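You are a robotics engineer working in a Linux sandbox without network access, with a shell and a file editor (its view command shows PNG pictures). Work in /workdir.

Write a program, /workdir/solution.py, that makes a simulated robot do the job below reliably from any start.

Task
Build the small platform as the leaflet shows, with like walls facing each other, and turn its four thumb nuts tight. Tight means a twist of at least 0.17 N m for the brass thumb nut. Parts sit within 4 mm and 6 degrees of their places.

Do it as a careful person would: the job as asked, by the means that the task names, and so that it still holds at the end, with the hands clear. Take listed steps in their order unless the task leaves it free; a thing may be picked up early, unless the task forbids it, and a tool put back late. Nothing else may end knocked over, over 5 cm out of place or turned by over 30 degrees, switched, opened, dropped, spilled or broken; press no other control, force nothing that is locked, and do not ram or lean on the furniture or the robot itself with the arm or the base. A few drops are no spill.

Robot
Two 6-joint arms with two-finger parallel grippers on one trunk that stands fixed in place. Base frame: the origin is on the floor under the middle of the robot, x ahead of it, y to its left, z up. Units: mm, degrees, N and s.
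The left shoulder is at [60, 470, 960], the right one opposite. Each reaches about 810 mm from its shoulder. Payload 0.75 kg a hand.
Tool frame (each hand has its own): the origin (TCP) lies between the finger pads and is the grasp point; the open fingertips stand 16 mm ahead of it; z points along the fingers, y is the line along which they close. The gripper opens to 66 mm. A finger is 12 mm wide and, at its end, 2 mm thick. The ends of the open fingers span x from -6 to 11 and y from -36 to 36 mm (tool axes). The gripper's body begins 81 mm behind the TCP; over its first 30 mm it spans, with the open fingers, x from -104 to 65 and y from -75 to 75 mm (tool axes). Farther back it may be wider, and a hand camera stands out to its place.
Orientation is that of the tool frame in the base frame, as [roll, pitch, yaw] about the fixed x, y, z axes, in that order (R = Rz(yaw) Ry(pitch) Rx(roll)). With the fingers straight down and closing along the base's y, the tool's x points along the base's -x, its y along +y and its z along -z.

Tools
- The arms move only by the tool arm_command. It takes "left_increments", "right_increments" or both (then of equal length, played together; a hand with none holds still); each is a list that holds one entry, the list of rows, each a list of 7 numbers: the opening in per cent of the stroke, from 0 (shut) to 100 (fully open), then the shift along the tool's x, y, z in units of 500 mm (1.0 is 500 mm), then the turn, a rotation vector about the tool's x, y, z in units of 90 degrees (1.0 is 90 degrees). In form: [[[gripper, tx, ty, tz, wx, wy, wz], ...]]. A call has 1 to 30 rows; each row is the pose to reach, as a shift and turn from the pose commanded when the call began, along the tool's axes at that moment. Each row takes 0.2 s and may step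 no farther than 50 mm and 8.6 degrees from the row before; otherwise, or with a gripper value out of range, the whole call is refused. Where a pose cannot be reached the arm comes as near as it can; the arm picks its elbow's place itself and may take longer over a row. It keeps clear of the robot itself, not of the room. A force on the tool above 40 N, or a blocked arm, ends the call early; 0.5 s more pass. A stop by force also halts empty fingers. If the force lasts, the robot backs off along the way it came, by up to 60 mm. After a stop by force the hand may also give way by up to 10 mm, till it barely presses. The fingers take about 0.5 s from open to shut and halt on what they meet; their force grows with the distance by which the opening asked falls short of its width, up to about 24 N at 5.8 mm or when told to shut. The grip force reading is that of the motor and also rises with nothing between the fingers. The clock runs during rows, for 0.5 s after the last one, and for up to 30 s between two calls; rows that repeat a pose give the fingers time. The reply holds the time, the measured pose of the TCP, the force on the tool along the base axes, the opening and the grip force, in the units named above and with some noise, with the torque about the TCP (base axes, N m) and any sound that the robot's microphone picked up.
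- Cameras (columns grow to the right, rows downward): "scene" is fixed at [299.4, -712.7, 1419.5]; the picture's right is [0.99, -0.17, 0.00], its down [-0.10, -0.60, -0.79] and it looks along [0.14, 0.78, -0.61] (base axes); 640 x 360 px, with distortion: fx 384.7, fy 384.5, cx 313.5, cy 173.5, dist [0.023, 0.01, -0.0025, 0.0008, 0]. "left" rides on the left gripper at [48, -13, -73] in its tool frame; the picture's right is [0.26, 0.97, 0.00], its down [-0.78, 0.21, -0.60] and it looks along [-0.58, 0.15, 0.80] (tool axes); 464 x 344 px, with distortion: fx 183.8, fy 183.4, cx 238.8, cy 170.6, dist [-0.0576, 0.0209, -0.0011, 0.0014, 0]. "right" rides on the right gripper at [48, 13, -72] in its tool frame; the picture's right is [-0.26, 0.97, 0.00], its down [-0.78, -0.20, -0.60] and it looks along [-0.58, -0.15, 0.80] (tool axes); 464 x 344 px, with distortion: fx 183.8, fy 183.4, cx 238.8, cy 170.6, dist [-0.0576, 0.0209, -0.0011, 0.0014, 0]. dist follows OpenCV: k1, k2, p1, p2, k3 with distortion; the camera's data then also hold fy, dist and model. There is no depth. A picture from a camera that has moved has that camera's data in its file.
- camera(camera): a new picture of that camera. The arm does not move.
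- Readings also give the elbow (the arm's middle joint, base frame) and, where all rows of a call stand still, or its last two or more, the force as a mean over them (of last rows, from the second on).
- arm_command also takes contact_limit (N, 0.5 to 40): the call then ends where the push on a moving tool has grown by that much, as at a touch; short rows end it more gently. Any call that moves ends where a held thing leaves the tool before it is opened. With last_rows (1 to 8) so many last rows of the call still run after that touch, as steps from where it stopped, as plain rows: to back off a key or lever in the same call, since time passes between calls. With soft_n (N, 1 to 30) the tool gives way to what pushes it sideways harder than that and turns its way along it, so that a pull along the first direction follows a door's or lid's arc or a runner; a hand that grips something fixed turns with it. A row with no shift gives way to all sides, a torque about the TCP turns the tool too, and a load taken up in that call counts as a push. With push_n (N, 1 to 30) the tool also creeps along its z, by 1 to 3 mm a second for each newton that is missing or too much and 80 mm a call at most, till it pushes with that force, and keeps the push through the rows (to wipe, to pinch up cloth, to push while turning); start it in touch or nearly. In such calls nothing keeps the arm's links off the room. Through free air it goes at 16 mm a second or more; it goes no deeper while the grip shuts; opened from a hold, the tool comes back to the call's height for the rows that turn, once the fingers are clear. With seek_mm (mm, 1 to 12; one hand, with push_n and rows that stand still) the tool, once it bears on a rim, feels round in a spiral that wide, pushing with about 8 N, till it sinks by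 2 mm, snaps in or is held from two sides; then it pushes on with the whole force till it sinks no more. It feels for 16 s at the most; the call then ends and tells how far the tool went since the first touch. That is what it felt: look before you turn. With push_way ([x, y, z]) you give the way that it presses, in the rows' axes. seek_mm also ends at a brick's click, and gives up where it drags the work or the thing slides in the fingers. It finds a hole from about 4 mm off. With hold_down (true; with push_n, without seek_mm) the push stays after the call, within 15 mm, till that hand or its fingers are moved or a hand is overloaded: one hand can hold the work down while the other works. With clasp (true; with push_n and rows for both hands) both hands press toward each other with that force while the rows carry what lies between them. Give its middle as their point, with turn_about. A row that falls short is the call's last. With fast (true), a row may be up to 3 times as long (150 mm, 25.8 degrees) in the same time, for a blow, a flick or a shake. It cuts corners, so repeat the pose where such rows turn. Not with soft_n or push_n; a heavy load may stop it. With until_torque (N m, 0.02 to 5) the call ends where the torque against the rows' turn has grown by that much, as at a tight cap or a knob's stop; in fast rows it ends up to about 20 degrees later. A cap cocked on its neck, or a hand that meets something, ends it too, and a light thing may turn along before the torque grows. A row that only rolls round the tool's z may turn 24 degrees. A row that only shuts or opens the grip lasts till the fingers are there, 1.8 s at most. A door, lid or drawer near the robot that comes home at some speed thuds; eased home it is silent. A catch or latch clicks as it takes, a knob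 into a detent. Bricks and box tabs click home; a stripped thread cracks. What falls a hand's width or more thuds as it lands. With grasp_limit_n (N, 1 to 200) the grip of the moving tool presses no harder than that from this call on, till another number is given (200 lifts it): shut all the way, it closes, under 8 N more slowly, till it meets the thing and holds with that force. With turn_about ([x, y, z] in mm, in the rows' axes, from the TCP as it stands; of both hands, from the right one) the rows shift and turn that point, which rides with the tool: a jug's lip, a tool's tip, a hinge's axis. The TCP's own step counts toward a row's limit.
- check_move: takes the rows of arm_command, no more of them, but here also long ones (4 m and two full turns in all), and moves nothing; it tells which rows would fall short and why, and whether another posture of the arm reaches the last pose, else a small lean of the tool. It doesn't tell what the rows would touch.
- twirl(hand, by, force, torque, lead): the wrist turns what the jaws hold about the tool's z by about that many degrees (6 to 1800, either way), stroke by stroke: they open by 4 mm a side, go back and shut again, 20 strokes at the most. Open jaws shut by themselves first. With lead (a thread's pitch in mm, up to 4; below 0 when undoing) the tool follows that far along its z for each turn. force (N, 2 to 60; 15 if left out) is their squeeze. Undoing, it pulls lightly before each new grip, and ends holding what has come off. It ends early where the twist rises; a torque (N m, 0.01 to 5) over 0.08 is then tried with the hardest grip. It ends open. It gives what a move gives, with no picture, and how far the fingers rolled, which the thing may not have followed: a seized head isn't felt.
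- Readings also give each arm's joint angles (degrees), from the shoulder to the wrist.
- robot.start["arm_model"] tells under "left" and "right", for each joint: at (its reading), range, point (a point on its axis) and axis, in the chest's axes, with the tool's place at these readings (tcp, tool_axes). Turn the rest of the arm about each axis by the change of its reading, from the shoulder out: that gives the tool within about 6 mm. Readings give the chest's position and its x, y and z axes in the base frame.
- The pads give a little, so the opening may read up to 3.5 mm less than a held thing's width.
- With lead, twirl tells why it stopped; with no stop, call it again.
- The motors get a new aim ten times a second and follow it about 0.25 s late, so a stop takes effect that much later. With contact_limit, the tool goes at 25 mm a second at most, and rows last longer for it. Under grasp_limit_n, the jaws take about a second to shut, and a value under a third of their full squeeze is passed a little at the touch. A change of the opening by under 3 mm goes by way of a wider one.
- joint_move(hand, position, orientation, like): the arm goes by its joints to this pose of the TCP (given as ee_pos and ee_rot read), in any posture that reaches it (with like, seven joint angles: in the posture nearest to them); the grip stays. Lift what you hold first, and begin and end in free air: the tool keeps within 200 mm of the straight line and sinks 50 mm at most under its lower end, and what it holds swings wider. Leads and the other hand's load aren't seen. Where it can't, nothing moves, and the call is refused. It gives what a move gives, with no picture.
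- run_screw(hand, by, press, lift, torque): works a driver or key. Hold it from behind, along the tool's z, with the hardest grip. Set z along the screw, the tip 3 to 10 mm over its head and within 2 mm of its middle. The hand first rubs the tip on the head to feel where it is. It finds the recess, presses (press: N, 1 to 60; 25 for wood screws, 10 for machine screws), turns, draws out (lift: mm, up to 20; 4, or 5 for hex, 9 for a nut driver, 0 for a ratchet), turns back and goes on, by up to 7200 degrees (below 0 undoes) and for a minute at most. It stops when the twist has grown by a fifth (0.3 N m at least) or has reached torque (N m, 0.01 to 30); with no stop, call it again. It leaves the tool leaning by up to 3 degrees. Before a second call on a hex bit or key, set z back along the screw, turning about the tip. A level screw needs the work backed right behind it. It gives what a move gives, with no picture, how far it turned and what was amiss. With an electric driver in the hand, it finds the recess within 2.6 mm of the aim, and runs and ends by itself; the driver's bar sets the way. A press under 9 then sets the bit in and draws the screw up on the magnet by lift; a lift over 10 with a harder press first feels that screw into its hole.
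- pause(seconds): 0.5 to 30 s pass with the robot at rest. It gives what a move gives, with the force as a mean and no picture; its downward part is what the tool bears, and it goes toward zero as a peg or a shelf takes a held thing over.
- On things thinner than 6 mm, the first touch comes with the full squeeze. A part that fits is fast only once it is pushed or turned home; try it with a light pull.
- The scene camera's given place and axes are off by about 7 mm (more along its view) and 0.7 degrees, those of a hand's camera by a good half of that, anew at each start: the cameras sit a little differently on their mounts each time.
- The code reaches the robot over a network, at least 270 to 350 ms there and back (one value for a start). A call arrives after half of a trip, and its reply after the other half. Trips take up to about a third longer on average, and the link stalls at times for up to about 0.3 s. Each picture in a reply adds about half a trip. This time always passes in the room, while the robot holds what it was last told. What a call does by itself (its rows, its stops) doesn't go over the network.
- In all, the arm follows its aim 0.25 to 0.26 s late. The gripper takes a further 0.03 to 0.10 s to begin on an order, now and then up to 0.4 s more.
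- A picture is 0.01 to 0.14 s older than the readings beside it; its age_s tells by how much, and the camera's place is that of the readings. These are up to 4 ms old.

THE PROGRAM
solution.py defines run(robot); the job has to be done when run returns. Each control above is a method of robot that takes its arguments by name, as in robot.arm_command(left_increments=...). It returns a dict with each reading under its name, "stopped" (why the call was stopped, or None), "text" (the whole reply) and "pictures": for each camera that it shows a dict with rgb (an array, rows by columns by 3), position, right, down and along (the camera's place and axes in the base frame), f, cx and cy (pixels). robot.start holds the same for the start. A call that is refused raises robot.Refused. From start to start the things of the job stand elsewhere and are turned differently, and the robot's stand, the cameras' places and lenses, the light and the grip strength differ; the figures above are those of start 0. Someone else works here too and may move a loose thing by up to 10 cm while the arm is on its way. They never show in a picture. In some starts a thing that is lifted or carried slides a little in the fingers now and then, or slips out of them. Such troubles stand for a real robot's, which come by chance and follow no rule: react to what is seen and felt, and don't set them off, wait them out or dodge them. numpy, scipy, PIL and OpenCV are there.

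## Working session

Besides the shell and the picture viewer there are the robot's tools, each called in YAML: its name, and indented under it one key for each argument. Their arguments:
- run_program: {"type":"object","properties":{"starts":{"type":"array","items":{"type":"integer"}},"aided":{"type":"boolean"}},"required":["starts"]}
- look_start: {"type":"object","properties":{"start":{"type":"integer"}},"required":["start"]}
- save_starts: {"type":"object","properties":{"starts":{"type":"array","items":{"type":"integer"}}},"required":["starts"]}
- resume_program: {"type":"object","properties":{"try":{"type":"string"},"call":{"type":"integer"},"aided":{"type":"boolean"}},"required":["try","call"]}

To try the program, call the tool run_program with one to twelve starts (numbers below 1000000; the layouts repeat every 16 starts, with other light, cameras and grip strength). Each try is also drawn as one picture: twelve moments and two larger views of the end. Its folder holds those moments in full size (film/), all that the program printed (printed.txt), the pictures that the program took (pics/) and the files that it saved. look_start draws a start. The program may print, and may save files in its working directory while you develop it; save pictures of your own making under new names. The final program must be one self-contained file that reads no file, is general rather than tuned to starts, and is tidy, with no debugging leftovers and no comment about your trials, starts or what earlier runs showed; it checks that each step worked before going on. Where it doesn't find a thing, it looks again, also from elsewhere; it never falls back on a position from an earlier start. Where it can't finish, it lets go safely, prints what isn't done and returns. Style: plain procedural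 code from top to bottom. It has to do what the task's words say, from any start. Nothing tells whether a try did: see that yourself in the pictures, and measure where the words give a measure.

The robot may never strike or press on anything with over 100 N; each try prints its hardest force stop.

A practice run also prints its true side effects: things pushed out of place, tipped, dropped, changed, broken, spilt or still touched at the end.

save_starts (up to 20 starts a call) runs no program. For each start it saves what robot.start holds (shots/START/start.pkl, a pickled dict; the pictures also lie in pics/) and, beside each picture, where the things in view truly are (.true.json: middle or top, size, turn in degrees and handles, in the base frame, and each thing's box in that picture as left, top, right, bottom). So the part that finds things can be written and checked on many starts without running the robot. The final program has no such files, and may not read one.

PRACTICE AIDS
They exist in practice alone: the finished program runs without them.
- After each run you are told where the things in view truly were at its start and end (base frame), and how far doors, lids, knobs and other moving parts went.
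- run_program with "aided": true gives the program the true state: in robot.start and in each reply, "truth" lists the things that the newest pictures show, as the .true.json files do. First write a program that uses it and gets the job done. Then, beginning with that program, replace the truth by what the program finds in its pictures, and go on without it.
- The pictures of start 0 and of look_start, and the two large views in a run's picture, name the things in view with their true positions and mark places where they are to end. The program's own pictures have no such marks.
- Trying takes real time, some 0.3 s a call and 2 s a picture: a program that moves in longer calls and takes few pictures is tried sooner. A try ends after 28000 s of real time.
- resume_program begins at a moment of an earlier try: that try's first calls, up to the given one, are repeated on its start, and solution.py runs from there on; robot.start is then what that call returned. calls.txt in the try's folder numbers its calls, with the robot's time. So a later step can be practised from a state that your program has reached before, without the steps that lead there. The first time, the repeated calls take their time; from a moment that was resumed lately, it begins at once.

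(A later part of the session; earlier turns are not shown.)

```bash
cd /workdir; cat src/p1*.py src/p2*.py src/p5*.py
```

```text
"""Builds the small platform: posts, white walls, black walls, top plate, thumb nuts.

The hand cameras find every part by fitting a model of its edges, and the same fits calibrate the
arms. The loose base is drawn to where the hands can work on it. Units: mm, radians, N.
"""
from contextlib import suppress

import cv2
import numpy as np
from scipy.ndimage import median_filter, minimum_filter1d
from scipy.optimize import least_squares, linear_sum_assignment
from scipy.spatial.transform import Rotation
from scipy.stats import theilslopes

DEG = np.pi / 180
X, Y, Z = np.eye(3)

# ---------------------------------------------------------------- the kit

TABLE = 740.0
ROD_AT, ROD_TOP = 67.5, 129.0
BASE_TOP, POCKET_FLOOR = 14.0, 10.0
POST_TOP = POCKET_FLOOR + 100.0
PLATE_TOP = POST_TOP + 6.0
THREAD_TOP = PLATE_TOP + 6.0
CORNERS = np.array([[1, 1, 0], [-1, 1, 0], [-1, -1, 0], [1, -1, 0]], float)
# Half length, half width and height. A thing's origin is the middle of its underside.
SIZE = {"base": (90, 90, BASE_TOP), "post": (12.5, 12.5, 100), "panel": (60, 2.5, 95), "plate": (80, 80, 6),
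        "nut": (12, 12, 16), "rack": (50, 85, 30), "rest": (60, 60, 16), "rod": (3, 3, ROD_TOP),
        "platform": (86, 86, PLATE_TOP), "fingers": (0, 0, 0)}

# ---------------------------------------------------------------- the arms

SHOULDER = {"left": np.array([60.0, 470, 960]), "right": np.array([60.0, -470, 960])}
UPPER_ARM, FOREARM, HAND, ELBOW_BEND = 305.85, 300.0, 199.75, 11.23 * DEG
WRIST_REACH = 601.0
JOINT_LOW = np.array([-120, -60, 20, -100, 8, -166]) * DEG
JOINT_HIGH = np.array([120, 69.5, 165, 100, 118, 166]) * DEG
FINGERTIP, STROKE = 16.0, 66.2
STAND_FRONT, STAND_TOP, COLUMN_RADIUS = 170.0, 832.0, 80.0


class Trouble(Exception):
    """A step did not work out."""


# ---------------------------------------------------------------- poses

def turn(axis, angle):
    """Rotation matrix about a unit axis."""
    k = np.array([[0, -axis[2], axis[1]], [axis[2], 0, -axis[0]], [-axis[1], axis[0], 0]])
    return np.eye(3) + np.sin(angle) * k + (1 - np.cos(angle)) * k @ k


def unit(v):
    return v / (np.linalg.norm(v, axis=-1, keepdims=True) + 1e-12)


def from_rotvec(v):
    return turn(unit(v), np.linalg.norm(v))


def to_rotvec(R):
    return Rotation.from_matrix(R[:3, :3]).as_rotvec()


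def pose(R, p):
    T = np.eye(4)
    T[:3, :3], T[:3, 3] = R, p
    return T


def flat(x, y, yaw=0.0, z=TABLE):
    return pose(turn(Z, yaw), [x, y, z])


def inverse(T):
    return pose(T[:3, :3].T, -T[:3, 3] @ T[:3, :3])


def apply(T, points):
    return np.asarray(points) @ T[:3, :3].T + T[:3, 3]


def shifted(T, by):
    return pose(T[:3, :3], T[:3, 3] + by)


def twisted(T, twist, pivot=(0, 0, 0)):
    """T shifted by twist[:3] and turned by twist[3:] about a point given in its own frame."""
    R, point = from_rotvec(twist[3:]), apply(T, pivot)
    return pose(R, point + twist[:3] - R @ point) @ T


def yaw_of(T):
    return np.arctan2(T[1, 0], T[0, 0])


def lean_of(T):
    """Angle between a frame's z axis and the plumb line."""
    return np.arccos(min(1.0, abs(T[2, 2])))


def wrap(angle, period=2 * np.pi):
    return (angle + period / 2) % period - period / 2


# ---------------------------------------------------------------- kinematics

def forward(shoulder, q):
    waist = turn(Z, q[0])
    elbow = shoulder + waist @ turn(Y, q[1] + ELBOW_BEND) @ Z * UPPER_ARM
    forearm = waist @ turn(Y, q[1] + q[2])
    R = forearm @ turn(Z, q[3]) @ turn(Y, q[4]) @ turn(Z, q[5])
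    return pose(R, elbow + forearm[:, 2] * FOREARM + R[:, 2] * HAND)


def backward(shoulder, T):
    """Joint angles for a tool pose; out of reach, those of the stretched arm."""
    wrist = T[:3, 3] - T[:3, 2] * HAND - shoulder
    waist = np.arctan2(wrist[1], wrist[0])
    elbow = np.arccos(np.clip((wrist @ wrist - UPPER_ARM ** 2 - FOREARM ** 2) / (2 * UPPER_ARM * FOREARM), -1, 1))
    upper = (np.arctan2(np.hypot(wrist[0], wrist[1]), wrist[2])
             - np.arctan2(FOREARM * np.sin(elbow), UPPER_ARM + FOREARM * np.cos(elbow)))
    M = (turn(Z, waist) @ turn(Y, upper + elbow)).T @ T[:3, :3]
    return np.array([waist, upper - ELBOW_BEND, elbow + ELBOW_BEND, np.arctan2(M[1, 2], M[0, 2]),
                     np.arccos(np.clip(M[2, 2], -1, 1)), np.arctan2(M[2, 1], -M[2, 0])])


def tool_at(arm, q=None):
    """Where the tool truly is at these joint readings, or at the present ones."""
    return pose(arm["tilt"], arm["shoulder"]) @ forward(Z * 0, (arm["q"] if q is None else q) + arm["offsets"])


def joints_for(arm, T):
    """The joint readings at which the tool truly is at T."""
    return backward(Z * 0, inverse(pose(arm["tilt"], arm["shoulder"])) @ T) - arm["offsets"]


def reachable(arm, T):
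    q = joints_for(arm, T)
    return bool(np.all((q > JOINT_LOW) & (q < JOINT_HIGH)))


def stretch(arm, T):
    """How far the wrist is from the shoulder."""
    return np.linalg.norm(apply(T, -Z * HAND) - arm["shoulder"])


def pointing(heading, tilt=0.0, roll=0.0):
    """Tool axes with the fingers down, swung out by tilt towards heading; the camera is on the near side."""
    return turn(Z, heading) @ turn(Y, np.pi - tilt) @ turn(Z, roll)


def heading_to(arm, point):
    return np.arctan2(point[1] - arm["shoulder"][1], point[0] - arm["shoulder"][0])


def hand_on(arm, point, pad, roll=0.0):
    """The most upright tool pose that brings a point of the pads to a point in the room."""
    for tilt in range(60):
        R = pointing(heading_to(arm, point), tilt * DEG, roll)
        if stretch(arm, pose(R, point - R @ pad)) < WRIST_REACH:
            break
    return pose(R, point - R @ pad)


def around_shoulder(arm, inward, radius, z, tilt=0.0, roll=0.0):
    """A tool pose given by its bearing from the shoulder, counted towards the other arm."""
    heading = inward * arm["side"]
    place = arm["shoulder"] * [1, 1, 0] + turn(Z, heading) @ X * radius + Z * z
    return pose(pointing(heading, tilt, roll), place)


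# ---------------------------------------------------------------- moving a soft arm

# How far each joint's aim must lead before friction lets the joint follow.
FRICTION = np.array([0.25, 0.58, 0.4, 0.15, 0.15, 0.3]) * DEG
SHAKEN_FRICTION = FRICTION * [1, 0.6, 0.5, 1, 1, 1]
FIRM_TOUCH = 14.0


def new_arm(robot, name):
    side = 1 if name == "right" else -1
    axes = np.array([[-0.256 * side, 0.967, 0], [-0.7755, -0.2052 * side, -0.597], [-0.577, -0.1527 * side, 0.802]])
    arm = {"robot": robot, "name": name, "side": side, "shoulder": SHOULDER[name].copy(), "offsets": np.zeros(6),
           "mount": pose(Rotation.from_matrix(axes.T).as_matrix(), [48, 13 * side, -72]),
           "tilt": np.eye(3), "opening": STROKE, "held": None, "grip": None, "aim": None, "barred": []}
    order(arm, "pause", seconds=0.5)
    relax(arm)
    return arm


def order(arm, control, **arguments):
    """Calls one of the robot's controls and notes the readings; tells why the call was stopped, if it was."""
    try:
        reply = getattr(arm["robot"], control)(**arguments)
    except arm["robot"].Refused as refusal:
        raise Trouble(f"the robot refused: {refusal}") from refusal
    take_readings(arm, reply)
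    return reply["stopped"]


def take_readings(arm, reply):
    """Notes a reply's readings; the finer position reading polishes the joint angles."""
    name, side = arm["name"], arm["side"]
    q = np.delete(reply[name + "_joint angles"], 2) * [side, 1, 1, side, 1, side] * DEG
    place = forward(SHOULDER[name], q)[:3, 3]
    J = np.array([forward(SHOULDER[name], q + step)[:3, 3] - place for step in np.eye(6) * 0.01 * DEG]).T * 100
    arm["q"] = q + np.linalg.solve(J.T @ J + np.eye(6), J.T @ (reply[name + "_ee_pos"] - place)) * DEG
    arm["gap"] = reply[name + "_finger_gap"]
    arm["force"] = np.array(reply[name + "_wrist_force"])
    arm["torque"] = np.array(reply[name + "_ft_torque"])
    if arm["held"]:
        arm["held"]["T"] = tool_at(arm) @ arm["grip"]


def aim_for(arm, q):
    """The aim under which the joints, sagging but without friction, would rest at q."""
    fore = np.sin(q[1] + q[2])
    outward = forward(arm["shoulder"], q)[:3, 2] @ turn(Z, q[0])[:, 0]
    sag = np.array([0, 0.9 * np.sin(q[1] + ELBOW_BEND) + 0.65 * fore, 0.58 * fore + 0.35 * outward, 0, 0, 0]) * DEG
    return q - sag


def relax(arm):
    """Aims the arm at where it is, which also makes its aim known again after a call that set its own."""
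    arm["aim"] = aim_for(arm, arm["q"])
    T = forward(SHOULDER[arm["name"]], arm["aim"])
    like = np.insert(arm["aim"] * [arm["side"], 1, 1, arm["side"], 1, arm["side"]] / DEG, 2, 0)
    angles = Rotation.from_matrix(T[:3, :3]).as_euler("xyz", degrees=True)
    order(arm, "joint_move", hand=arm["name"], position=T[:3, 3].tolist(), orientation=angles.tolist(),
          like=like.tolist())


def send(arm, aims, gently=False):
    """Plays joint aims, one a row. A gentle move ends quietly at a firm touch."""
    shoulder, percent = SHOULDER[arm["name"]], float(np.clip(100 * arm["opening"] / STROKE, 0, 100))
    for first in range(0, len(aims), 30):
        chunk, back = aims[first:first + 30], inverse(forward(shoulder, arm["aim"]))
        steps = [back @ forward(shoulder, aim) for aim in chunk]
        rows = [[percent] + (step[:3, 3] / 500).tolist() + (to_rotvec(step) / (90 * DEG)).tolist() for step in steps]
        limit = {"contact_limit": FIRM_TOUCH} if gently else {}
        stop = order(arm, "arm_command", **{arm["name"] + "_increments": [rows]}, **limit)
        arm["aim"] = chunk[-1]
        if stop:
            relax(arm)
            if gently:
                return
            raise Trouble(f"the {arm['name']} arm was stopped: {stop}")


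def follow(arm, path, gently=False, friction=FRICTION):
    """Leads the joints along a path of readings, each aim ahead by the friction of the joints that move."""
    path, lead, aims = np.array([arm["q"]] + list(path)), np.zeros(6), []
    for before, q in zip(path, path[1:]):
        lead = np.clip(lead + (q - before) / (0.1 * DEG), -1, 1)
        aims.append(aim_for(arm, q) + friction * lead)
    send(arm, in_short_rows(arm, aims) + aims[-1:], gently)


def in_short_rows(arm, aims):
    """The aims, with more put in between wherever a step is longer than a row may be."""
    rows = [arm["aim"]]
    for aim in aims:
        last = rows[-1]
        step = inverse(forward(arm["shoulder"], last)) @ forward(arm["shoulder"], aim)
        count = 1 + int(max(np.linalg.norm(step[:3, 3]) / 47, np.linalg.norm(to_rotvec(step)) / (8.3 * DEG)))
        rows += list(np.linspace(last, aim, count + 1)[1:])
    return rows[1:]


def line(arm, start, end, pace):
    """Joint path for a straight tool path, pace mm a row."""
    shift, rotvec = end[:3, 3] - start[:3, 3], to_rotvec(end[:3, :3] @ start[:3, :3].T)
    count = 1 + int(max(np.linalg.norm(shift) / pace, np.linalg.norm(rotvec) / (6 * DEG)))
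    return [joints_for(arm, twisted(start, np.r_[shift, rotvec] * k / count)) for k in range(1, count + 1)]


def arc(arm, start, end):
    """Joint path straight between two postures, easing into its end."""
    probes = [tool_at(arm, q) for q in np.linspace(start, end, 9)]
    steps = [inverse(a) @ b for a, b in zip(probes, probes[1:])]
    count = 1 + int(8 * max(max(np.linalg.norm(s[:3, 3]) / 40, np.linalg.norm(to_rotvec(s)) / (7.5 * DEG))
                            for s in steps))
    return [start + (end - start) * k / count for k in list(range(1, count)) + [count - 0.3, count]]


def move(arm, T, pace=15.0):
    follow(arm, line(arm, tool_at(arm), T, pace))


def lower(arm, T):
    follow(arm, line(arm, tool_at(arm), T, 4), gently=True)


def circle_to(arm, T, point, radius, turns):
    """Goes slowly to T while waist and wrist swing a point that rides with the tool round in small circles."""
    start, end, swinging = arm["q"], joints_for(arm, T), np.eye(6)[[0, 4]] * DEG
    reach = [(apply(tool_at(arm, end + step), point) - apply(T, point))[:2] for step in swinging]
    path = []
    for phase in np.linspace(0, 1, 7 * turns + 1)[1:]:
        swing = turn(Z, 2 * np.pi * turns * phase)[:2, 0] * radius * min(1, 2 * turns * min(phase, 1 - phase))
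        path.append(start + (end - start) * phase + swing @ np.linalg.inv(reach) @ swinging)
    follow(arm, path, gently=True, friction=SHAKEN_FRICTION)


def roll_by(arm, angle):
    """Turns the last joint alone."""
    steps = np.linspace(0, angle, 2 + int(abs(angle) / (23 * DEG)))[1:]
    send(arm, [arm["aim"] + np.eye(6)[5] * step for step in steps])


def open_to(arm, gap):
    arm["opening"] = gap
    send(arm, in_short_rows(arm, [aim_for(arm, arm["q"])] * 2))


# ---------------------------------------------------------------- keeping clear

def of_kind(world, kind):
    return [thing for thing in world["things"] if thing["kind"] == kind]


def loose(world, kind):
    return [thing for thing in of_kind(world, kind) if thing["seat"] is None]


def seated(world, *kinds):
    return [thing for thing in world["things"] if thing["seat"] is not None and thing["kind"] in kinds]


def all_but(world, *things):
    return [other for other in world["things"] if not any(other is thing for thing in things)]


def distance_in_plan(points, thing):
    """How far points are from a thing, seen from above."""
    away = (points - middle_of(thing)) * [1, 1, 0] @ thing["T"][:3, :3]
    return np.linalg.norm(np.maximum(abs(away) - np.array(thing["size"]) * [1, 1, 0.5], 0), axis=-1)


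def put_base(world, T):
    """Notes a new pose of the base, and with it of everything that is seated on it."""
    world["base"]["T"] = T
    for thing in world["things"]:
        if thing["seat"] is not None:
            thing["T"] = T @ thing["seat"]


AMPLE = 20.0
FINGER_BALLS = np.array([[x, y, 16 - 59 * t, 3 * t] for t in np.linspace(0, 1, 11)
                         for x in np.linspace(-2 - 19 * t, 8 + 11 * t, 3 + int(3 * t))
                         for y in np.linspace(8 * t, 2.4 + 23 * t, 2 + int(2 * t))]
                        + [[x, 20, z, 15] for x in (-14, 14) for z in (-55, -72)])
BODY_BALLS = np.array([[x, y, -84, 15] for x in (-9, 9) for y in np.linspace(-62, 62, 9)]
                      + [[x, y, -79, 14] for x in (32, 52) for y in (-13, 13)]
                      + [[x, y, -116, 22] for x in (-50, -72, -90) for y in (-10, 10)]
                      + [[-8, 0, -112, 32]] + [[0, 0, z, 40] for z in (-145, -172, -200)])


def surface_points(thing, spacing=10):
    half = np.array(thing["size"]) * [1, 1, 0.5]
    axes = [np.linspace(-side, side, 2 + int(2 * side / spacing)) for side in half]
    return np.stack(np.meshgrid(*axes), -1).reshape(-1, 3) + Z * half[2]


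def room_around(world, balls, things):
    """How far these balls stay from the things and from the leaflet, which leans back from its foot."""
    points, radii = balls[:, :3], balls[:, 3]
    height = points[:, 2] - TABLE
    ahead = np.interp(points[:, 1], GRID[0, :, 1], world["far edge"]) - points[:, 0]
    least = np.min(np.maximum(0.9 * ahead + 0.4 * height, height - 270) - radii)
    low, high = (points - radii[:, None]).min(0), (points + radii[:, None]).max(0)
    for thing in things:
        middle, half = middle_of(thing), np.multiply(thing["size"], [1, 1, 0.5])
        if np.all(np.maximum(low - middle, middle - high) - abs(thing["T"][:3, :3]) @ half < AMPLE):
            beyond = np.maximum(abs((points - middle) @ thing["T"][:3, :3]) - half, 0)
            least = min(least, np.min(np.linalg.norm(beyond, axis=1) - radii))
    return min(least, AMPLE)


def room_from_robot(arm, balls):
    """How far these balls stay outside the margin that the robot keeps round its stand and the arm's column."""
    stand = np.linalg.norm(np.maximum(balls[:, [0, 2]] - [STAND_FRONT, STAND_TOP], 0), axis=1)
    column = np.linalg.norm(balls[:, :2] - arm["shoulder"][:2], axis=1) - COLUMN_RADIUS
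    return np.min(np.minimum(stand, column) - balls[:, 3]) - 10


def hand_room(world, arm, T, gap, things):
    """How far hand and forearm stay from the things; below zero where they would meet the table or the robot."""
    finger = FINGER_BALLS + [0, gap / 2, 0, 0]
    hand = np.vstack([finger, finger * [1, -1, 1, 1], BODY_BALLS])
    hand[:, :3] = apply(T, hand[:, :3])
    if np.min(hand[:, 2] - 1.3 * hand[:, 3]) < TABLE:
        return -1.0
    q = backward(arm["shoulder"], T)
    forearm = hand[-1, :3] - np.arange(40, 300, 40)[:, None] * (turn(Z, q[0]) @ turn(Y, q[1] + q[2]))[:, 2]
    balls = np.vstack([hand, np.c_[forearm, np.full(len(forearm), 36)]])
    return min(room_around(world, balls, things), room_from_robot(arm, hand))


def raised(arm, T, by):
    """A pose that much higher, drawn in towards the shoulder as far as the arm's reach demands."""
    wrist = T[:3, 3] + Z * by - T[:3, 2] * HAND - arm["shoulder"]
    excess = np.hypot(*wrist[:2]) - np.sqrt(WRIST_REACH ** 2 - wrist[2] ** 2)
    return shifted(T, Z * by - unit(wrist * [1, 1, 0]) * max(excess, 0))


def way_up(arm, T, height):
    """Joint path from a pose up to where the fingers, or what they hold, hang this high over the table."""
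    lowest = T[2, 3] - FINGERTIP
    if arm["held"]:
        lowest = min(lowest, apply(T @ arm["grip"], box_corners(arm["held"]))[:, 2].min())
    rise = max(TABLE + height - lowest, 0)
    return [joints_for(arm, raised(arm, T, by) if by else T) for by in np.linspace(0, rise, 2 + int(rise / 25))]


def path_room(world, arm, path):
    things, rooms = all_but(world, arm["held"]), []
    for q in path:
        T = tool_at(arm, q)
        rooms.append(hand_room(world, arm, T, max(arm["opening"], arm["gap"]), things))
        if arm["held"]:
            points = apply(T @ arm["grip"], surface_points(arm["held"]))
            rooms.append(room_around(world, np.c_[points, np.zeros(len(points))], things))
    return min(rooms)


def park(world, arm):
    rest = around_shoulder(arm, 0, 230, 1050)
    if np.linalg.norm(tool_at(arm)[:3, 3] - rest[:3, 3]) > 60:
        cross(world, arm, rest)


def cross(world, arm, goal):
    """Goes up, over everything and down to the goal."""
    for height in (160, 200, 240, 300):
        up, down = way_up(arm, tool_at(arm), height), way_up(arm, goal, height)[::-1]
        over = arc(arm, up[-1], down[0])
        if path_room(world, arm, over) > 15:
            break
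    follow(arm, up[1:] + over + down[1:])


def travel(world, arm, goal):
    """Sends the other arm out of the way, and this one to the goal."""
    for other in world["arms"]:
        if other is not arm:
            park(world, other)
    cross(world, arm, goal)


# ---------------------------------------------------------------- taking stock

GOOD_FIT, FAIR_FIT = 0.62, 0.52
# Bearing, radius, tilt and roll of the poses from which an arm looks over its half of the table.
OVERVIEW = [(-10, 240, 0, -15), (25, 260, 0, -15), (58, 340, 0, -15), (58, 490, 18, -15), (25, 480, 18, -15),
            (-8, 460, 18, -15)]
SECOND_OVERVIEW = [(0, 560, 25, 135), (25, 570, 25, 135), (50, 560, 25, 135), (62, 430, 5, 60), (30, 400, 0, 60),
                   (0, 380, 0, -70), (30, 540, 20, -100)]
# Tool height, tilt, roll and swing to the side of the poses from which an arm looks at one place.
CLOSE_VIEWS = [(1000, 5, -110, 0), (940, 0, -45, 0), (960, 25, 0, 40), (960, 25, 0, -40), (940, 0, 45, 0),
               (1000, 5, 110, 0)]
NEAR_VIEWS = [(800, 10, 0, 0), (800, 0, -90, 0), (800, 0, 90, 0)]
COUNT = {"plate": 1, "rack": 1, "post": 4, "nut": 4}


def nearest_of(arms, point):
    return min(arms, key=lambda arm: np.linalg.norm(point - arm["shoulder"]))


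def nearest_free_arm(world, point):
    return nearest_of([arm for arm in world["arms"] if not arm["held"]], point)


def view_of(arm, point, z, tilt, roll, aside):
    """A tool pose from which the hand's camera sees a point clear of the fingers; None if there is none."""
    sight = arm["mount"][:3, :3] @ [0, -0.33, 1]
    for more in range(0, 60, 5):
        R = pointing(heading_to(arm, point) + aside * DEG, (tilt + more) * DEG, roll * DEG)
        eye, way = R @ arm["mount"][:3, 3], R @ sight
        T = pose(R, point - eye + way * (z + eye[2] - point[2]) / way[2])
        if way[2] < -0.3 and reachable(arm, shifted(T, Z * 30)):
            return T
    return None


def look_from(world, arm, poses):
    shots = []
    if not arm["held"]:
        arm["opening"] = STROKE
    for T in poses:
        if T is not None and hand_room(world, arm, T, STROKE, all_but(world, arm["held"])) > 15:
            travel(world, arm, T)
            shots.append(take_shot(arm))
    return shots


def look_over(world, arm, views):
    return look_from(world, arm, [around_shoulder(arm, bearing * DEG, radius, 1060, tilt * DEG, roll * DEG * arm["side"])
                                  for bearing, radius, tilt, roll in views])


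def look_at(world, arm, point, views):
    return look_from(world, arm, [view_of(arm, point, *view) for view in views])


def overlaps(thing, others):
    return any(hidden(middle_of(a) + 0.01, middle_of(a)[None], [b])[0]
               for other in others for a, b in ((thing, other), (other, thing)))


def clearly_best(results):
    """Of pairs of support and pose the first, unless another is clearly better."""
    best = max(results, key=lambda result: result[0])
    return best if best[0] > results[0][0] + 0.06 else results[0]


def confirm(world, shots, thing, reach):
    """Seeks a resting thing close to where it is thought to be; returns its edges' share of support."""
    turns, start, results = thing["kind"] != "nut" or lean_of(thing["T"]) > 1, thing["T"], []
    for span in (3, reach):
        thing["T"] = start
        results.append((pin_down(shots, thing, span, turns * min(span, 45) * DEG, world["things"]), thing["T"]))
    support, thing["T"] = clearly_best(results)
    return support


def best_pose(world, shots, thing, poses, reach, yaw_range):
    """Gives a thing the one of these poses that fits best, in doubt the first; returns its edges' share of support."""
    results = []
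    for T in poses:
        thing["T"] = T
        results.append((pin_down(shots, thing, reach, yaw_range * DEG, world["things"]), thing["T"]))
    support, thing["T"] = clearly_best(results)
    log("hint", thing["kind"], P(thing["T"]), ' '.join('%d' % (100 * result[0]) for result in results))
    return support


def find(world, shots, kind, floor):
    """Adds those missing things of a kind that the pictures show on the table, or that high up on the assembly."""
    for poses, reach, yaw_range in hints([dict(shot, T=shifted(shot["T"], -Z * floor)) for shot in shots], kind):
        poses = [shifted(T, Z * floor) for T in poses]
        thing = new_thing(kind, poses[0])
        if overlaps(thing, world["things"]) or (floor and distance_in_plan(middle_of(thing), world["base"]) > 0):
            continue
        if (best_pose(world, shots, thing, poses, reach, yaw_range) > FAIR_FIT
                and confirm(world, shots, thing, 12) > GOOD_FIT and not overlaps(thing, world["things"])):
            world["things"].append(thing)
            if kind == "rack":
                stock_rack(world, shots, thing)
        if kind not in missing(world):
            break


def examine(world, nut):
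    """Looks from close by which way up a nut lies."""
    x, y, z = middle_of(nut)
    floor = max(height for height in (0, BASE_TOP, PLATE_TOP) if TABLE + height < z)
    shots = look_at(world, nearest_free_arm(world, middle_of(nut)), middle_of(nut), NEAR_VIEWS + CLOSE_VIEWS[1:4])
    best_pose(world, shots, nut, nut_poses(flat(x, y, 0, TABLE + floor)), 6, 15)
    for shot in shots[:3]: snap(shot, [nut], world["things"])
    log("examined", len(shots), round(np.arccos(np.clip(nut["T"][2, 2], -1, 1)) / DEG), true_place(nut))


def find_table_edges(world, shots):
    """Notes, for each y, where the free table begins and where the leaflet or the wall ends it."""
    plan = seen_from_above(shots, "dull", [0])
    for thing in world["things"]:
        plan[np.all(abs(apply(inverse(thing["T"]), GRID))[..., :2] < np.add(thing["size"][:2], 10), 2)] = -1
    run, ys = np.cumsum(plan, 0), GRID[0, :, 1]
    slope, middle = theilslopes(GRID[np.argmax(run[:70], 0), 0, 0][50:-50], ys[50:-50])[:2]
    world["near edge"] = middle + slope * ys
    run = np.cumsum(plan - 0.5, 0)
    world["far edge"] = minimum_filter1d(median_filter(GRID[np.argmin(run, 0), 0, 0], 21), 9)


def brightness(shots, panel, others):
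    points = apply(panel["T"], [[x, y, 85] for x in (-40, 0, 40) for y in (-2.5, 2.5)])
    values = []
    for shot in shots:
        pixels = project(shot, points)
        shown = sample(shot["free"], pixels) & ~hidden(shot["T"][:3, 3], points, others)
        values += list(sample(shot["rgb"], pixels[shown]).mean(1))
    return np.median(values) if values else 0.0


def stock_rack(world, shots, rack):
    """Adds the panels that stand in the rack; the two lighter ones are the white ones."""
    panels = [new_thing("panel", rack["T"] @ slot) for slot in RACK_SLOTS]
    world["things"] += panels
    panels.sort(key=lambda panel: brightness(shots, panel, world["things"]))
    log("panels", [brightness(shots, panel, world["things"]) for panel in panels])
    for panel, colour in zip(panels, ("black", "black", "white", "white")):
        panel["colour"] = colour


def missing(world):
    return [kind for kind in COUNT if len(of_kind(world, kind)) < COUNT[kind]]


def take_stock(world, shots):
    """Finds the missing things in the pictures, and takes more from other places as long as any are missing."""
    floors = [0] + [PLATE_TOP if seated(world, "plate") else BASE_TOP] * world["surveyed"]
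    for arm in [None] + world["arms"]:
        if arm and missing(world):
            shots += look_over(world, arm, SECOND_OVERVIEW)
        for floor in floors:
            for kind in missing(world):
                find(world, shots, kind, floor)
    for plate in loose(world, "plate"):
        x, y, z = middle_of(plate)
        if 12 < z - TABLE < 25:
            world["things"] = all_but(world, *of_kind(world, "rest")) + [new_thing("rest", flat(x, y, yaw_of(plate["T"])))]


def survey(world, robot):
    """Calibrates both arms on the base, and finds all parts."""
    arms, shots = [new_arm(robot, name) for name in ("left", "right")], []
    world.update({"arms": arms, "things": [], "pulls": 0, "far edge": np.full(GRID.shape[1], GRID[-1, 0, 0])})
    for arm in arms:
        own = look_over(world, arm, OVERVIEW)
        open_to(arm, 25)
        own.append(take_shot(arm))
        if calibrate_mount(arm, own) < GOOD_FIT:
            raise Trouble(f"the {arm['name']} camera does not show the fingers")
        shots += own
    for arm in arms + [None]:
        sightings = base_sightings(shots)
        if sightings:
            break
        if not arm:
            raise Trouble("the base is not to be seen")
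        shots += look_over(world, arm, SECOND_OVERVIEW)
    base = world["base"] = new_thing("base", middlemost([T for _, T in sightings]))
    for arm in arms[::-1]:
        shots += look_at(world, arm, base["T"][:3, 3] + Z * 25, CLOSE_VIEWS)
    for _ in range(2):
        calibrate_roughly(arms, shots, base)
    support = share(calibrate_finely(arms, shots, [base], [base], (4, 3, 2, 1.2, 0.8)))
    log("calibrated", support)
    if support < 0.68:
        raise Trouble("the pictures of the base do not agree")
    world["things"] = [base] + [new_thing("rod", None, seat=pose(np.eye(3), c * ROD_AT)) for c in CORNERS]
    put_base(world, base["T"])
    take_stock(world, shots)
    marks = [thing for thing in world["things"] if thing["kind"] in ("base", "plate", "post", "nut")]
    calibrate_finely(arms, shots, marks, world["things"], (1.2, 0.8, 0.6))
    put_base(world, base["T"])
    find_table_edges(world, shots)
    world["surveyed"] = True
```

```bash
cd /workdir; cat src/p6*.py src/p7*.py
```

```text
# ---------------------------------------------------------------- ways to grip

# The height at which a part is gripped, the point of the pads that takes it there, its width, and the opening
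# with which the fingers go round it. They close along the part's y.
GRIPS = {"post": (76, (3, 0, 6), 25, 48), "panel": (73, (3, 0, 6), 5, 22), "plate": (3, (3, 0, 8), 28, 44),
         "nut": (8, (3, 0, 12), 24, 44)}
# How far a part sinks from where it first meets the assembly to its seat.
ENTRY = {"post": ROD_TOP - POCKET_FLOOR, "panel": POST_TOP - BASE_TOP, "plate": ROD_TOP - POST_TOP,
         "nut": ROD_TOP - THREAD_TOP}
TURNS_ALIKE = {"post": 4, "panel": 2, "plate": 2, "nut": 12}
SEATS = {"post": [pose(np.eye(3), corner * ROD_AT + Z * POCKET_FLOOR) for corner in CORNERS],
         "panel": [flat(0, 0, k * 90 * DEG, BASE_TOP) @ flat(0, ROD_AT, 0, 0) for k in (0, 2, 1, 3)],
         "plate": [flat(0, 0, k * 90 * DEG, POST_TOP) for k in (1, 0)],
         "nut": [pose(np.eye(3), corner * ROD_AT + Z * THREAD_TOP) for corner in CORNERS]}
IMPOSSIBLE = 100.0


def new_grasp(kind, tilt, offset=0, higher=0, twist=0):
    """The tool's pose on a part: tilted about the closing line, off the part's middle, or askew on it."""
    height, pad = GRIPS[kind][:2]
    R = pointing(twist * DEG, tilt * DEG)
    return {"T": pose(R, Z * (height + higher) - X * offset - R @ pad),
            "cost": (tilt / 25) ** 2 + (tilt < 0) + (offset / 30) ** 2 + (higher / 8) ** 2 + abs(twist),
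            "seats": not twist and max(abs(tilt), abs(offset)) <= 40}


# A panel is taken off its middle, so that the camera sees its end, but no farther than the posts allow. Grasps
# that are askew, steeply tilted or at a corner serve to fetch a part from afar, or to stand it up again.
GRASPS = {"post": [new_grasp("post", tilt) for tilt in range(-50, 41, 10)]
          + [new_grasp("post", tilt, 0, 10, twist) for tilt in (50, 60, 70) for twist in range(-21, 22, 7)]
          + [new_grasp("post", 90, 0, -20, twist) for twist in (-20, 0, 20)],
          "panel": [new_grasp("panel", *way)
                    for way in ((0, 28), (10, 16), (20, 24), (30, 22, 3), (40, 18, 8), (50, 32, 4),
                                (10, 46, 10), (10, 59, 10), (-10, -58, 10))],
          "plate": [new_grasp("plate", tilt, 0, higher) for tilt in range(0, 41, 10) for higher in (0, 6.5)],
          "nut": [new_grasp("nut", tilt) for tilt in (-130, -90, -40, -25, 0, 12, 24, 36, 50, 65, 90, 115, 140)]}


def alike(kind, T):
    """All poses in which a part fills the same room as in T."""
    flips = [np.eye(4)] if kind == "nut" else [np.eye(4), upside_down(kind)]
    return [T @ flip @ flat(0, 0, 2 * np.pi * k / TURNS_ALIKE[kind], 0)
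            for flip in flips for k in range(TURNS_ALIKE[kind])]


def toppled(part):
    return all(T[2, 2] < 0.9 for T in alike(part["kind"], part["T"]))


def obstacles(world, part):
    """What the hand must keep clear of at a part. The plate's rest is open under the windows."""
    return all_but(world, part, *of_kind(world, "rest") * (part["kind"] == "plate"))


def short_of(arm, T, by):
    """A pose on the hand's way to a grasp: from above or, where one finger goes under the part, along the fingers."""
    return shifted(T, -T[:3, 2] * by) if abs(T[2, 1]) > 0.4 else raised(arm, T, by)


def ways(world, arm, part, T, numbers, lift):
    """For each of these grasps by which the arm can lift the part from T: a cost, and the pose alike to use."""
    kind, others, best = part["kind"], obstacles(world, part), {}
    poses, (shut, opened) = alike(kind, T), GRIPS[kind][2:]
    for number in numbers:
        grasp, options = GRASPS[kind][number], []
        for same in poses:
            tool = same @ grasp["T"]
            if tool[2, 2] > -0.3 or (abs(tool[2, 1]) > 0.4 and kind != "panel"):
                continue
            span = max(stretch(arm, tool), stretch(arm, shifted(tool, Z * lift)))
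            if span < WRIST_REACH and reachable(arm, tool) and reachable(arm, raised(arm, tool, 170)):
                q = joints_for(arm, tool) / DEG
                strain = (q[5] / 140) ** 4 + (q[3] / 60) ** 2 + 2 * ramp(span, 560, 600)
                rebuffs = sum(np.linalg.norm(apply(tool - barred, [0, 70, -80])) < 25 for barred in arm["barred"])
                options.append((grasp["cost"] + strain + 8 * rebuffs, same))
        for cost, same in sorted(options, key=lambda option: option[0]):
            if cost < best.get(number, [np.inf])[0]:
                room = min(hand_room(world, arm, short_of(arm, same @ grasp["T"], up), gap, others)
                           for up, gap in ((2, shut), (2, opened), (30, opened), (60, opened), (100, opened)))
                cost += 3 * ramp(room, 12, 2)
                if room > 1 and cost < best.get(number, [np.inf])[0]:
                    best[number] = cost, same
    return best


def ways_to_pick(world, arm, part):
    return ways(world, arm, part, part["T"], range(len(GRASPS[part["kind"]])), 35)


def ways_to_seat(world, arm, part, seat):
    numbers = [number for number, grasp in enumerate(GRASPS[part["kind"]]) if grasp["seats"]]
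    return ways(world, arm, part, world["base"]["T"] @ seat, numbers, ENTRY[part["kind"]] + 8)


# ---------------------------------------------------------------- picking and putting down

def miss(arm, T):
    """How far the tool, or the foot of what it holds, is from where T would have it."""
    point = arm["grip"][:3, 3] if arm["held"] else Z * 8
    return apply(tool_at(arm), point) - apply(T, point)


def nudge_to(arm, T, within):
    """Repeats short moves till the hand is close to T."""
    for _ in range(5):
        if np.linalg.norm(miss(arm, T) * [1, 1, 0.7]) < within:
            break
        lower(arm, T)
        log("  nudge", miss(arm, T))
    if np.linalg.norm(miss(arm, T)[:2]) > 6 or miss(arm, T)[2] > 6:
        arm["barred"].append(T)
        relax(arm)
        raise Trouble(f"something is in the {arm['name']} hand's way")


def has_hold(arm):
    return bool(arm["held"]) and arm["gap"] > 0.8 * GRIPS[arm["held"]["kind"]][2] - 2.5


def pinch_point(part, grip):
    """The point of a held part's middle plane at which the pads hold it."""
    return apply(inverse(grip), GRIPS[part["kind"]][1]) * [1, 0, 1]


def fit_grip(shots, part, others, grip, widths):
    """Fits the held part's pose near this grip, once squared to the pads; returns the support and the grip found."""
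    point = pinch_point(part, grip)
    grip = twisted(grip, np.r_[-apply(grip, point) * Y, np.cross(grip[:3, 1], Y) * np.sign(grip[1, 1])], point)
    pairs = [(shot, dict(part)) for shot in shots]

    def place(twist):
        for shot, copy in pairs:
            copy["T"] = shot["fingers"]["T"] @ twisted(grip, twist, point)

    tally = fit(pairs, place, np.array([2, 0.4, 2, 0.7 * DEG, 3 * DEG, 0.7 * DEG]), widths, others)
    unseen = np.maximum(part["expected"] - tally[:, 1:], 0)
    return share(tally + unseen * [0.45, 1]), inverse(shots[0]["fingers"]["T"]) @ pairs[0][1]["T"]


def check_grip(world, arm, *shots):
    """Measures how the part sits in the fingers, seeking wider if it has slid or turned there. In doubt it is taken
    to have moved the least."""
    kind, tool, others = arm["held"]["kind"], tool_at(arm), seated(world, "post")
    if not has_hold(arm):
        raise Trouble(f"the {kind} is not in the fingers")
    part = dict(arm["held"], edges=HELD_EDGES[kind])
    part["expected"] = len(seen_edges(shots[-1], part, others)[0])
    if part["expected"] < 0.6 * len(seen_edges(shots[-1], part, [])[0]):
        return

    def merit(result):
        moved = [apply(result[1] - arm[known], box_corners(part)) for known in ("grip", "first grip")]
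        return result[0] - 0.02 * np.sqrt(np.linalg.norm(moved, axis=2).mean(1).min())

    results = [fit_grip(shots, part, others, arm["grip"], (3, 2, 1.2, 0.8))]
    trace = [round(results[0][0], 2)]
    for enough, known, slips in ((0.88, arm["grip"], lattice((3, 3, 3), 3)),
                                 (0.8, arm["first grip"], lattice((4, 16, 16), 4) * [1, 1, 2] + Y * 12)):
        if max(results, key=merit)[0] < enough:
            guesses = [twisted(known, np.r_[X * aside - tool[2, :3] * down, Y * angle * DEG], pinch_point(part, known))
                       for aside, down, angle in slips]
            rough = sorted((fit_grip(shots, part, others, guess, (4, 2.5, 1.2)) for guess in guesses), key=merit)
            results += [fit_grip(shots, part, others, near, (2, 1.2, 0.8)) for _, near in rough[-4:]]
            trace.append(round(max(results, key=merit)[0], 2))
    support, grip = max(results, key=merit)
    log("  grip", *trace, P(inverse(arm["grip"]) @ grip), "gap", arm["gap"], true_place(dict(part, T=tool @ grip)))
    arm["grip"], arm["held"]["T"] = grip, tool @ grip
    snap(shots[-1], [dict(part, T=tool @ grip)], others)
    if support < 0.4:
        raise Trouble(f"the {kind} is not in the fingers as it should be")


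def pick(world, arm, part, T, number):
    """Grips a part, which stands as in T, and lifts it a little."""
    kind, grasp = part["kind"], GRASPS[part["kind"]][number]["T"]
    part["T"], arm["opening"] = T, GRIPS[kind][3]
    travel(world, arm, short_of(arm, T @ grasp, np.interp(lean_of(T @ grasp) / DEG, [20, 45], [70, 45])))
    relax(arm)
    shot = take_shot(arm)
    support = confirm(world, [shot], part, 9)
    log("pick", kind, arm["name"], round(lean_of(grasp) / DEG), P(T), round(support, 2), P(inverse(T) @ part["T"]), true_place(part))
    snap(shot, [part], world["things"])
    if support < FAIR_FIT:
        part["T"] = T
        raise Trouble(f"the {kind} is not where it was")
    part["home"] = part["T"]
    goal = part["T"] @ grasp
    move(arm, short_of(arm, goal, 45))
    lower(arm, short_of(arm, goal, 2))
    nudge_to(arm, goal, 1.5)
    open_to(arm, 0)
    arm["held"] = part
    arm["grip"] = arm["first grip"] = inverse(tool_at(arm)) @ part["T"]
    log("  shut", arm["gap"], miss(arm, goal))
    move(arm, raised(arm, goal, 35), 6)
    log("  lifted", miss(arm, goal))
    if miss(arm, goal)[2] < 15:
        lower(arm, goal)
        let_go(arm)
        raise Trouble(f"the {kind} does not come free")
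    check_grip(world, arm, take_shot(arm))


def holding(arm, T, height=0.0):
    """The tool pose that holds the part as in T, or that much higher."""
    return shifted(T @ inverse(arm["grip"]), Z * height)


def height_over(arm, T):
    """How far the highest corner of the held part's foot is above where it would be in T."""
    foot = CORNERS * arm["held"]["size"]
    return np.max((apply(arm["held"]["T"], foot) - apply(T, foot))[:, 2])


def carry_over(world, arm, T, height):
    """Carries the held part to this height over T, and measures the grip against two backgrounds; returns the last
    picture."""
    goal = holding(arm, T)
    travel(world, arm, raised(arm, goal, height + 30))
    shots = [take_shot(arm)]
    move(arm, raised(arm, goal, height), 10)
    relax(arm)
    shots.append(take_shot(arm))
    check_grip(world, arm, *shots)
    return shots[-1]


def ease_to(arm, T, height, radius, turns):
    circle_to(arm, holding(arm, T, height), arm["grip"][:3, 3], radius, turns)


def push_home(world, arm, T):
    """Lowers the part until it rests as in T, easing it on where it catches. Where the posts hold the hand up, a panel
    may be left to glide the last bit."""
    catches = 0
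    while catches < 4:
        height = height_over(arm, T)
        goal = max(height - 30, 6) if height > 12 else -3
        lower(arm, holding(arm, T, goal))
        log("  down", round(goal), miss(arm, holding(arm, T)), arm["force"])
        if height_over(arm, T) > goal + 5:
            catches += 1
            check_grip(world, arm, take_shot(arm))
            ease_to(arm, T, height_over(arm, T) - 6, 2.5, 3)
            log("  ease", miss(arm, holding(arm, T)), arm["force"])
        if goal < 0:
            check_grip(world, arm, take_shot(arm))
            if height_over(arm, T) < 2.5 + catches * (5 if arm["held"]["kind"] == "panel" else 1):
                return
            catches += 0.5
    raise Trouble(f"the {arm['held']['kind']} does not go all the way down")


def let_go(arm):
    kind, arm["held"] = arm["held"]["kind"], None
    open_to(arm, GRIPS[kind][3] - 4)
    move(arm, raised(arm, tool_at(arm), 70), 10)


def put_down(world, arm, T):
    part = arm["held"]
    carry_over(world, arm, T, 50)
    nudge_to(arm, holding(arm, T, 27), 2)
    if part["kind"] == "panel":
        ease_to(arm, T, 15, 2.5, 8)
    push_home(world, arm, T)
    let_go(arm)
    part["T"] = shifted(T, (part["T"] - T)[:3, 3] * [1, 1, 0])
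    shot = take_shot(arm)
    support = confirm(world, [shot], part, 10)
    log("put", P(T), "stands", round(support, 2), P(inverse(T) @ part["T"]))
    snap(shot, [part], world["things"])
    if support < FAIR_FIT:
        raise Trouble(f"the {part['kind']} does not stand where it was put")

# ---------------------------------------------------------------- watching the assembly

def solid(world):
    return all_but(world, *of_kind(world, "rod"))


def assembly(world):
    """The base with all that is seated on it, as one thing."""
    edges = [moved_edges(part["edges"], part["seat"]) for part in seated(world, *SEATS)]
    return new_thing("base", world["base"]["T"], edges=np.vstack([EDGES["base"]] + edges))


def locate_base(world, arm):
    """Measures where the assembly stands, seeking wider if it is not where it was; returns the pictures."""
    shots = []
    for views, reach, yaw_range in ((CLOSE_VIEWS[1:4], 9, 5), ([], 36, 20), (CLOSE_VIEWS[::5], 130, 45)):
        shots += look_at(world, arm, world["base"]["T"][:3, 3] + Z * 60, views)
        whole = assembly(world)
        pin_down(shots, whole, reach, yaw_range * DEG, solid(world))
        before = world["base"]["T"]
        put_base(world, whole["T"])
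        support = refine(shots, whole, [2, 2, 0, 0, 0, DEG], (1.5, 1.0, 0.7), solid(world))
        log("locate", arm["name"], len(shots), round(support, 2), P(whole["T"]), "moved", P(inverse(before) @ whole["T"]), true_place(whole))
        if support > 0.55:
            put_base(world, whole["T"])
            return shots
        for shot in shots: snap(shot, [whole], solid(world))
        put_base(world, before)
    raise Trouble("the base is not to be seen")


def sight_base(world, shot):
    """Corrects the base's pose from a close picture, as far as that shows it."""
    whole = assembly(world)
    count = len(seen_edges(shot, whole, solid(world))[0])
    support = refine([shot], whole, [1, 1, 0, 0, 0, 0.4 * DEG], (2, 1.2, 0.8), solid(world))
    log("  base", count, round(support, 2), P(inverse(world["base"]["T"]) @ whole["T"]))
    snap(shot, [whole], solid(world))
    if count > 60 and support < 0.35:
        raise Trouble("the base is not where it was")
    if count > 60 and support > 0.5:
        put_base(world, whole["T"])


def sits_in(world, shots, part, seat):
    """Whether the pictures show the part in this seat. If not, it counts as loose, where it fits best over the seat."""
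    place = part["T"] = world["base"]["T"] @ seat
    others = [other for other in solid(world) if other is not part]
    search(shots, part, [Z * 0], lattice((0, 0, 11), 1) + Z * 10, others)
    support = refine(shots, part, [1, 1, 1, 0, 0, 0], (1.5, 1.0, 0.7), others)
    log("inspect", part["kind"], round(support, 2), (part["T"] - place)[:3, 3], true_place(part))
    if support < 0.5 or np.linalg.norm((part["T"] - place)[:3, 3]) > 3:
        for shot in shots: snap(shot, [part], others)
        part["seat"] = None
        return False
    part["T"], part["seat"] = place, seat
    return True


def inspect(world, arm, part):
    if not sits_in(world, locate_base(world, arm), part, part["seat"]):
        raise Trouble(f"a {part['kind']} does not sit in its place")


# ---------------------------------------------------------------- seating a part

def hover(world, arm, seat):
    """Holds the part over its seat, and measures grip and base there; returns the part's pose where it will first
    meet the assembly."""
    entry = ENTRY[arm["held"]["kind"]]
    for _ in range(3):
        mouth = shifted(world["base"]["T"] @ seat, Z * entry)
        goal = holding(arm, mouth)
        sight_base(world, carry_over(world, arm, mouth, 28))
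        if np.linalg.norm(apply(holding(arm, mouth) - goal, -Z * 100)) < 8:
            break
    return shifted(world["base"]["T"] @ seat, Z * entry)


def enter(world, arm, mouth):
    """Lowers the part onto rod or slots, circling, and checks in two stages that it sinks in."""
    kind = arm["held"]["kind"]
    if not reachable(arm, holding(arm, mouth, 4)):
        raise Trouble(f"the {kind} cannot be brought over its place")
    move(arm, raised(arm, holding(arm, mouth), 24), 6)
    lower(arm, holding(arm, mouth, 5))
    nudge_to(arm, holding(arm, mouth, 4), 1.3)
    log("  over", miss(arm, holding(arm, mouth)), arm["force"])
    ease_to(arm, mouth, -6, 2.2, 8)
    log("  touch", miss(arm, holding(arm, mouth)), arm["force"])
    check_grip(world, arm, take_shot(arm))
    log("  first", round(height_over(arm, mouth), 1))
    depth = min(ENTRY[kind], 12)
    if height_over(arm, mouth) < -1:
        lower(arm, holding(arm, mouth, -depth - 2))
        check_grip(world, arm, take_shot(arm))
        log("  second", round(height_over(arm, mouth), 1), arm["force"])
    if height_over(arm, mouth) > -0.5 * depth:
        raise Trouble(f"the {kind} does not go in")


def seat_part(world, arm, seat):
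    """Seats the part in the hand. If it does not go in, the other hand looks where the base is, and it is tried a
    little aside."""
    part = arm["held"]
    part["bound for"] = seat
    for attempt in range(9):
        aside = turn(Z, attempt * 135 * DEG) @ X * (1.8 if attempt > 2 else 0)
        try:
            enter(world, arm, shifted(hover(world, arm, seat), aside))
            push_home(world, arm, world["base"]["T"] @ seat)
            break
        except Trouble:
            log("TROUBLE in seat", sys.exc_info()[1])
            askew = np.linalg.norm(to_rotvec(inverse(arm["first grip"]) @ arm["grip"])) > 20 * DEG
            if attempt == 8 or askew or not has_hold(arm):
                raise
            if attempt % 3 == 1:
                locate_base(world, nearest_free_arm(world, part["T"][:3, 3]))
    part["seat"] = seat
    let_go(arm)
    put_base(world, world["base"]["T"])
    inspect(world, arm, part)
```

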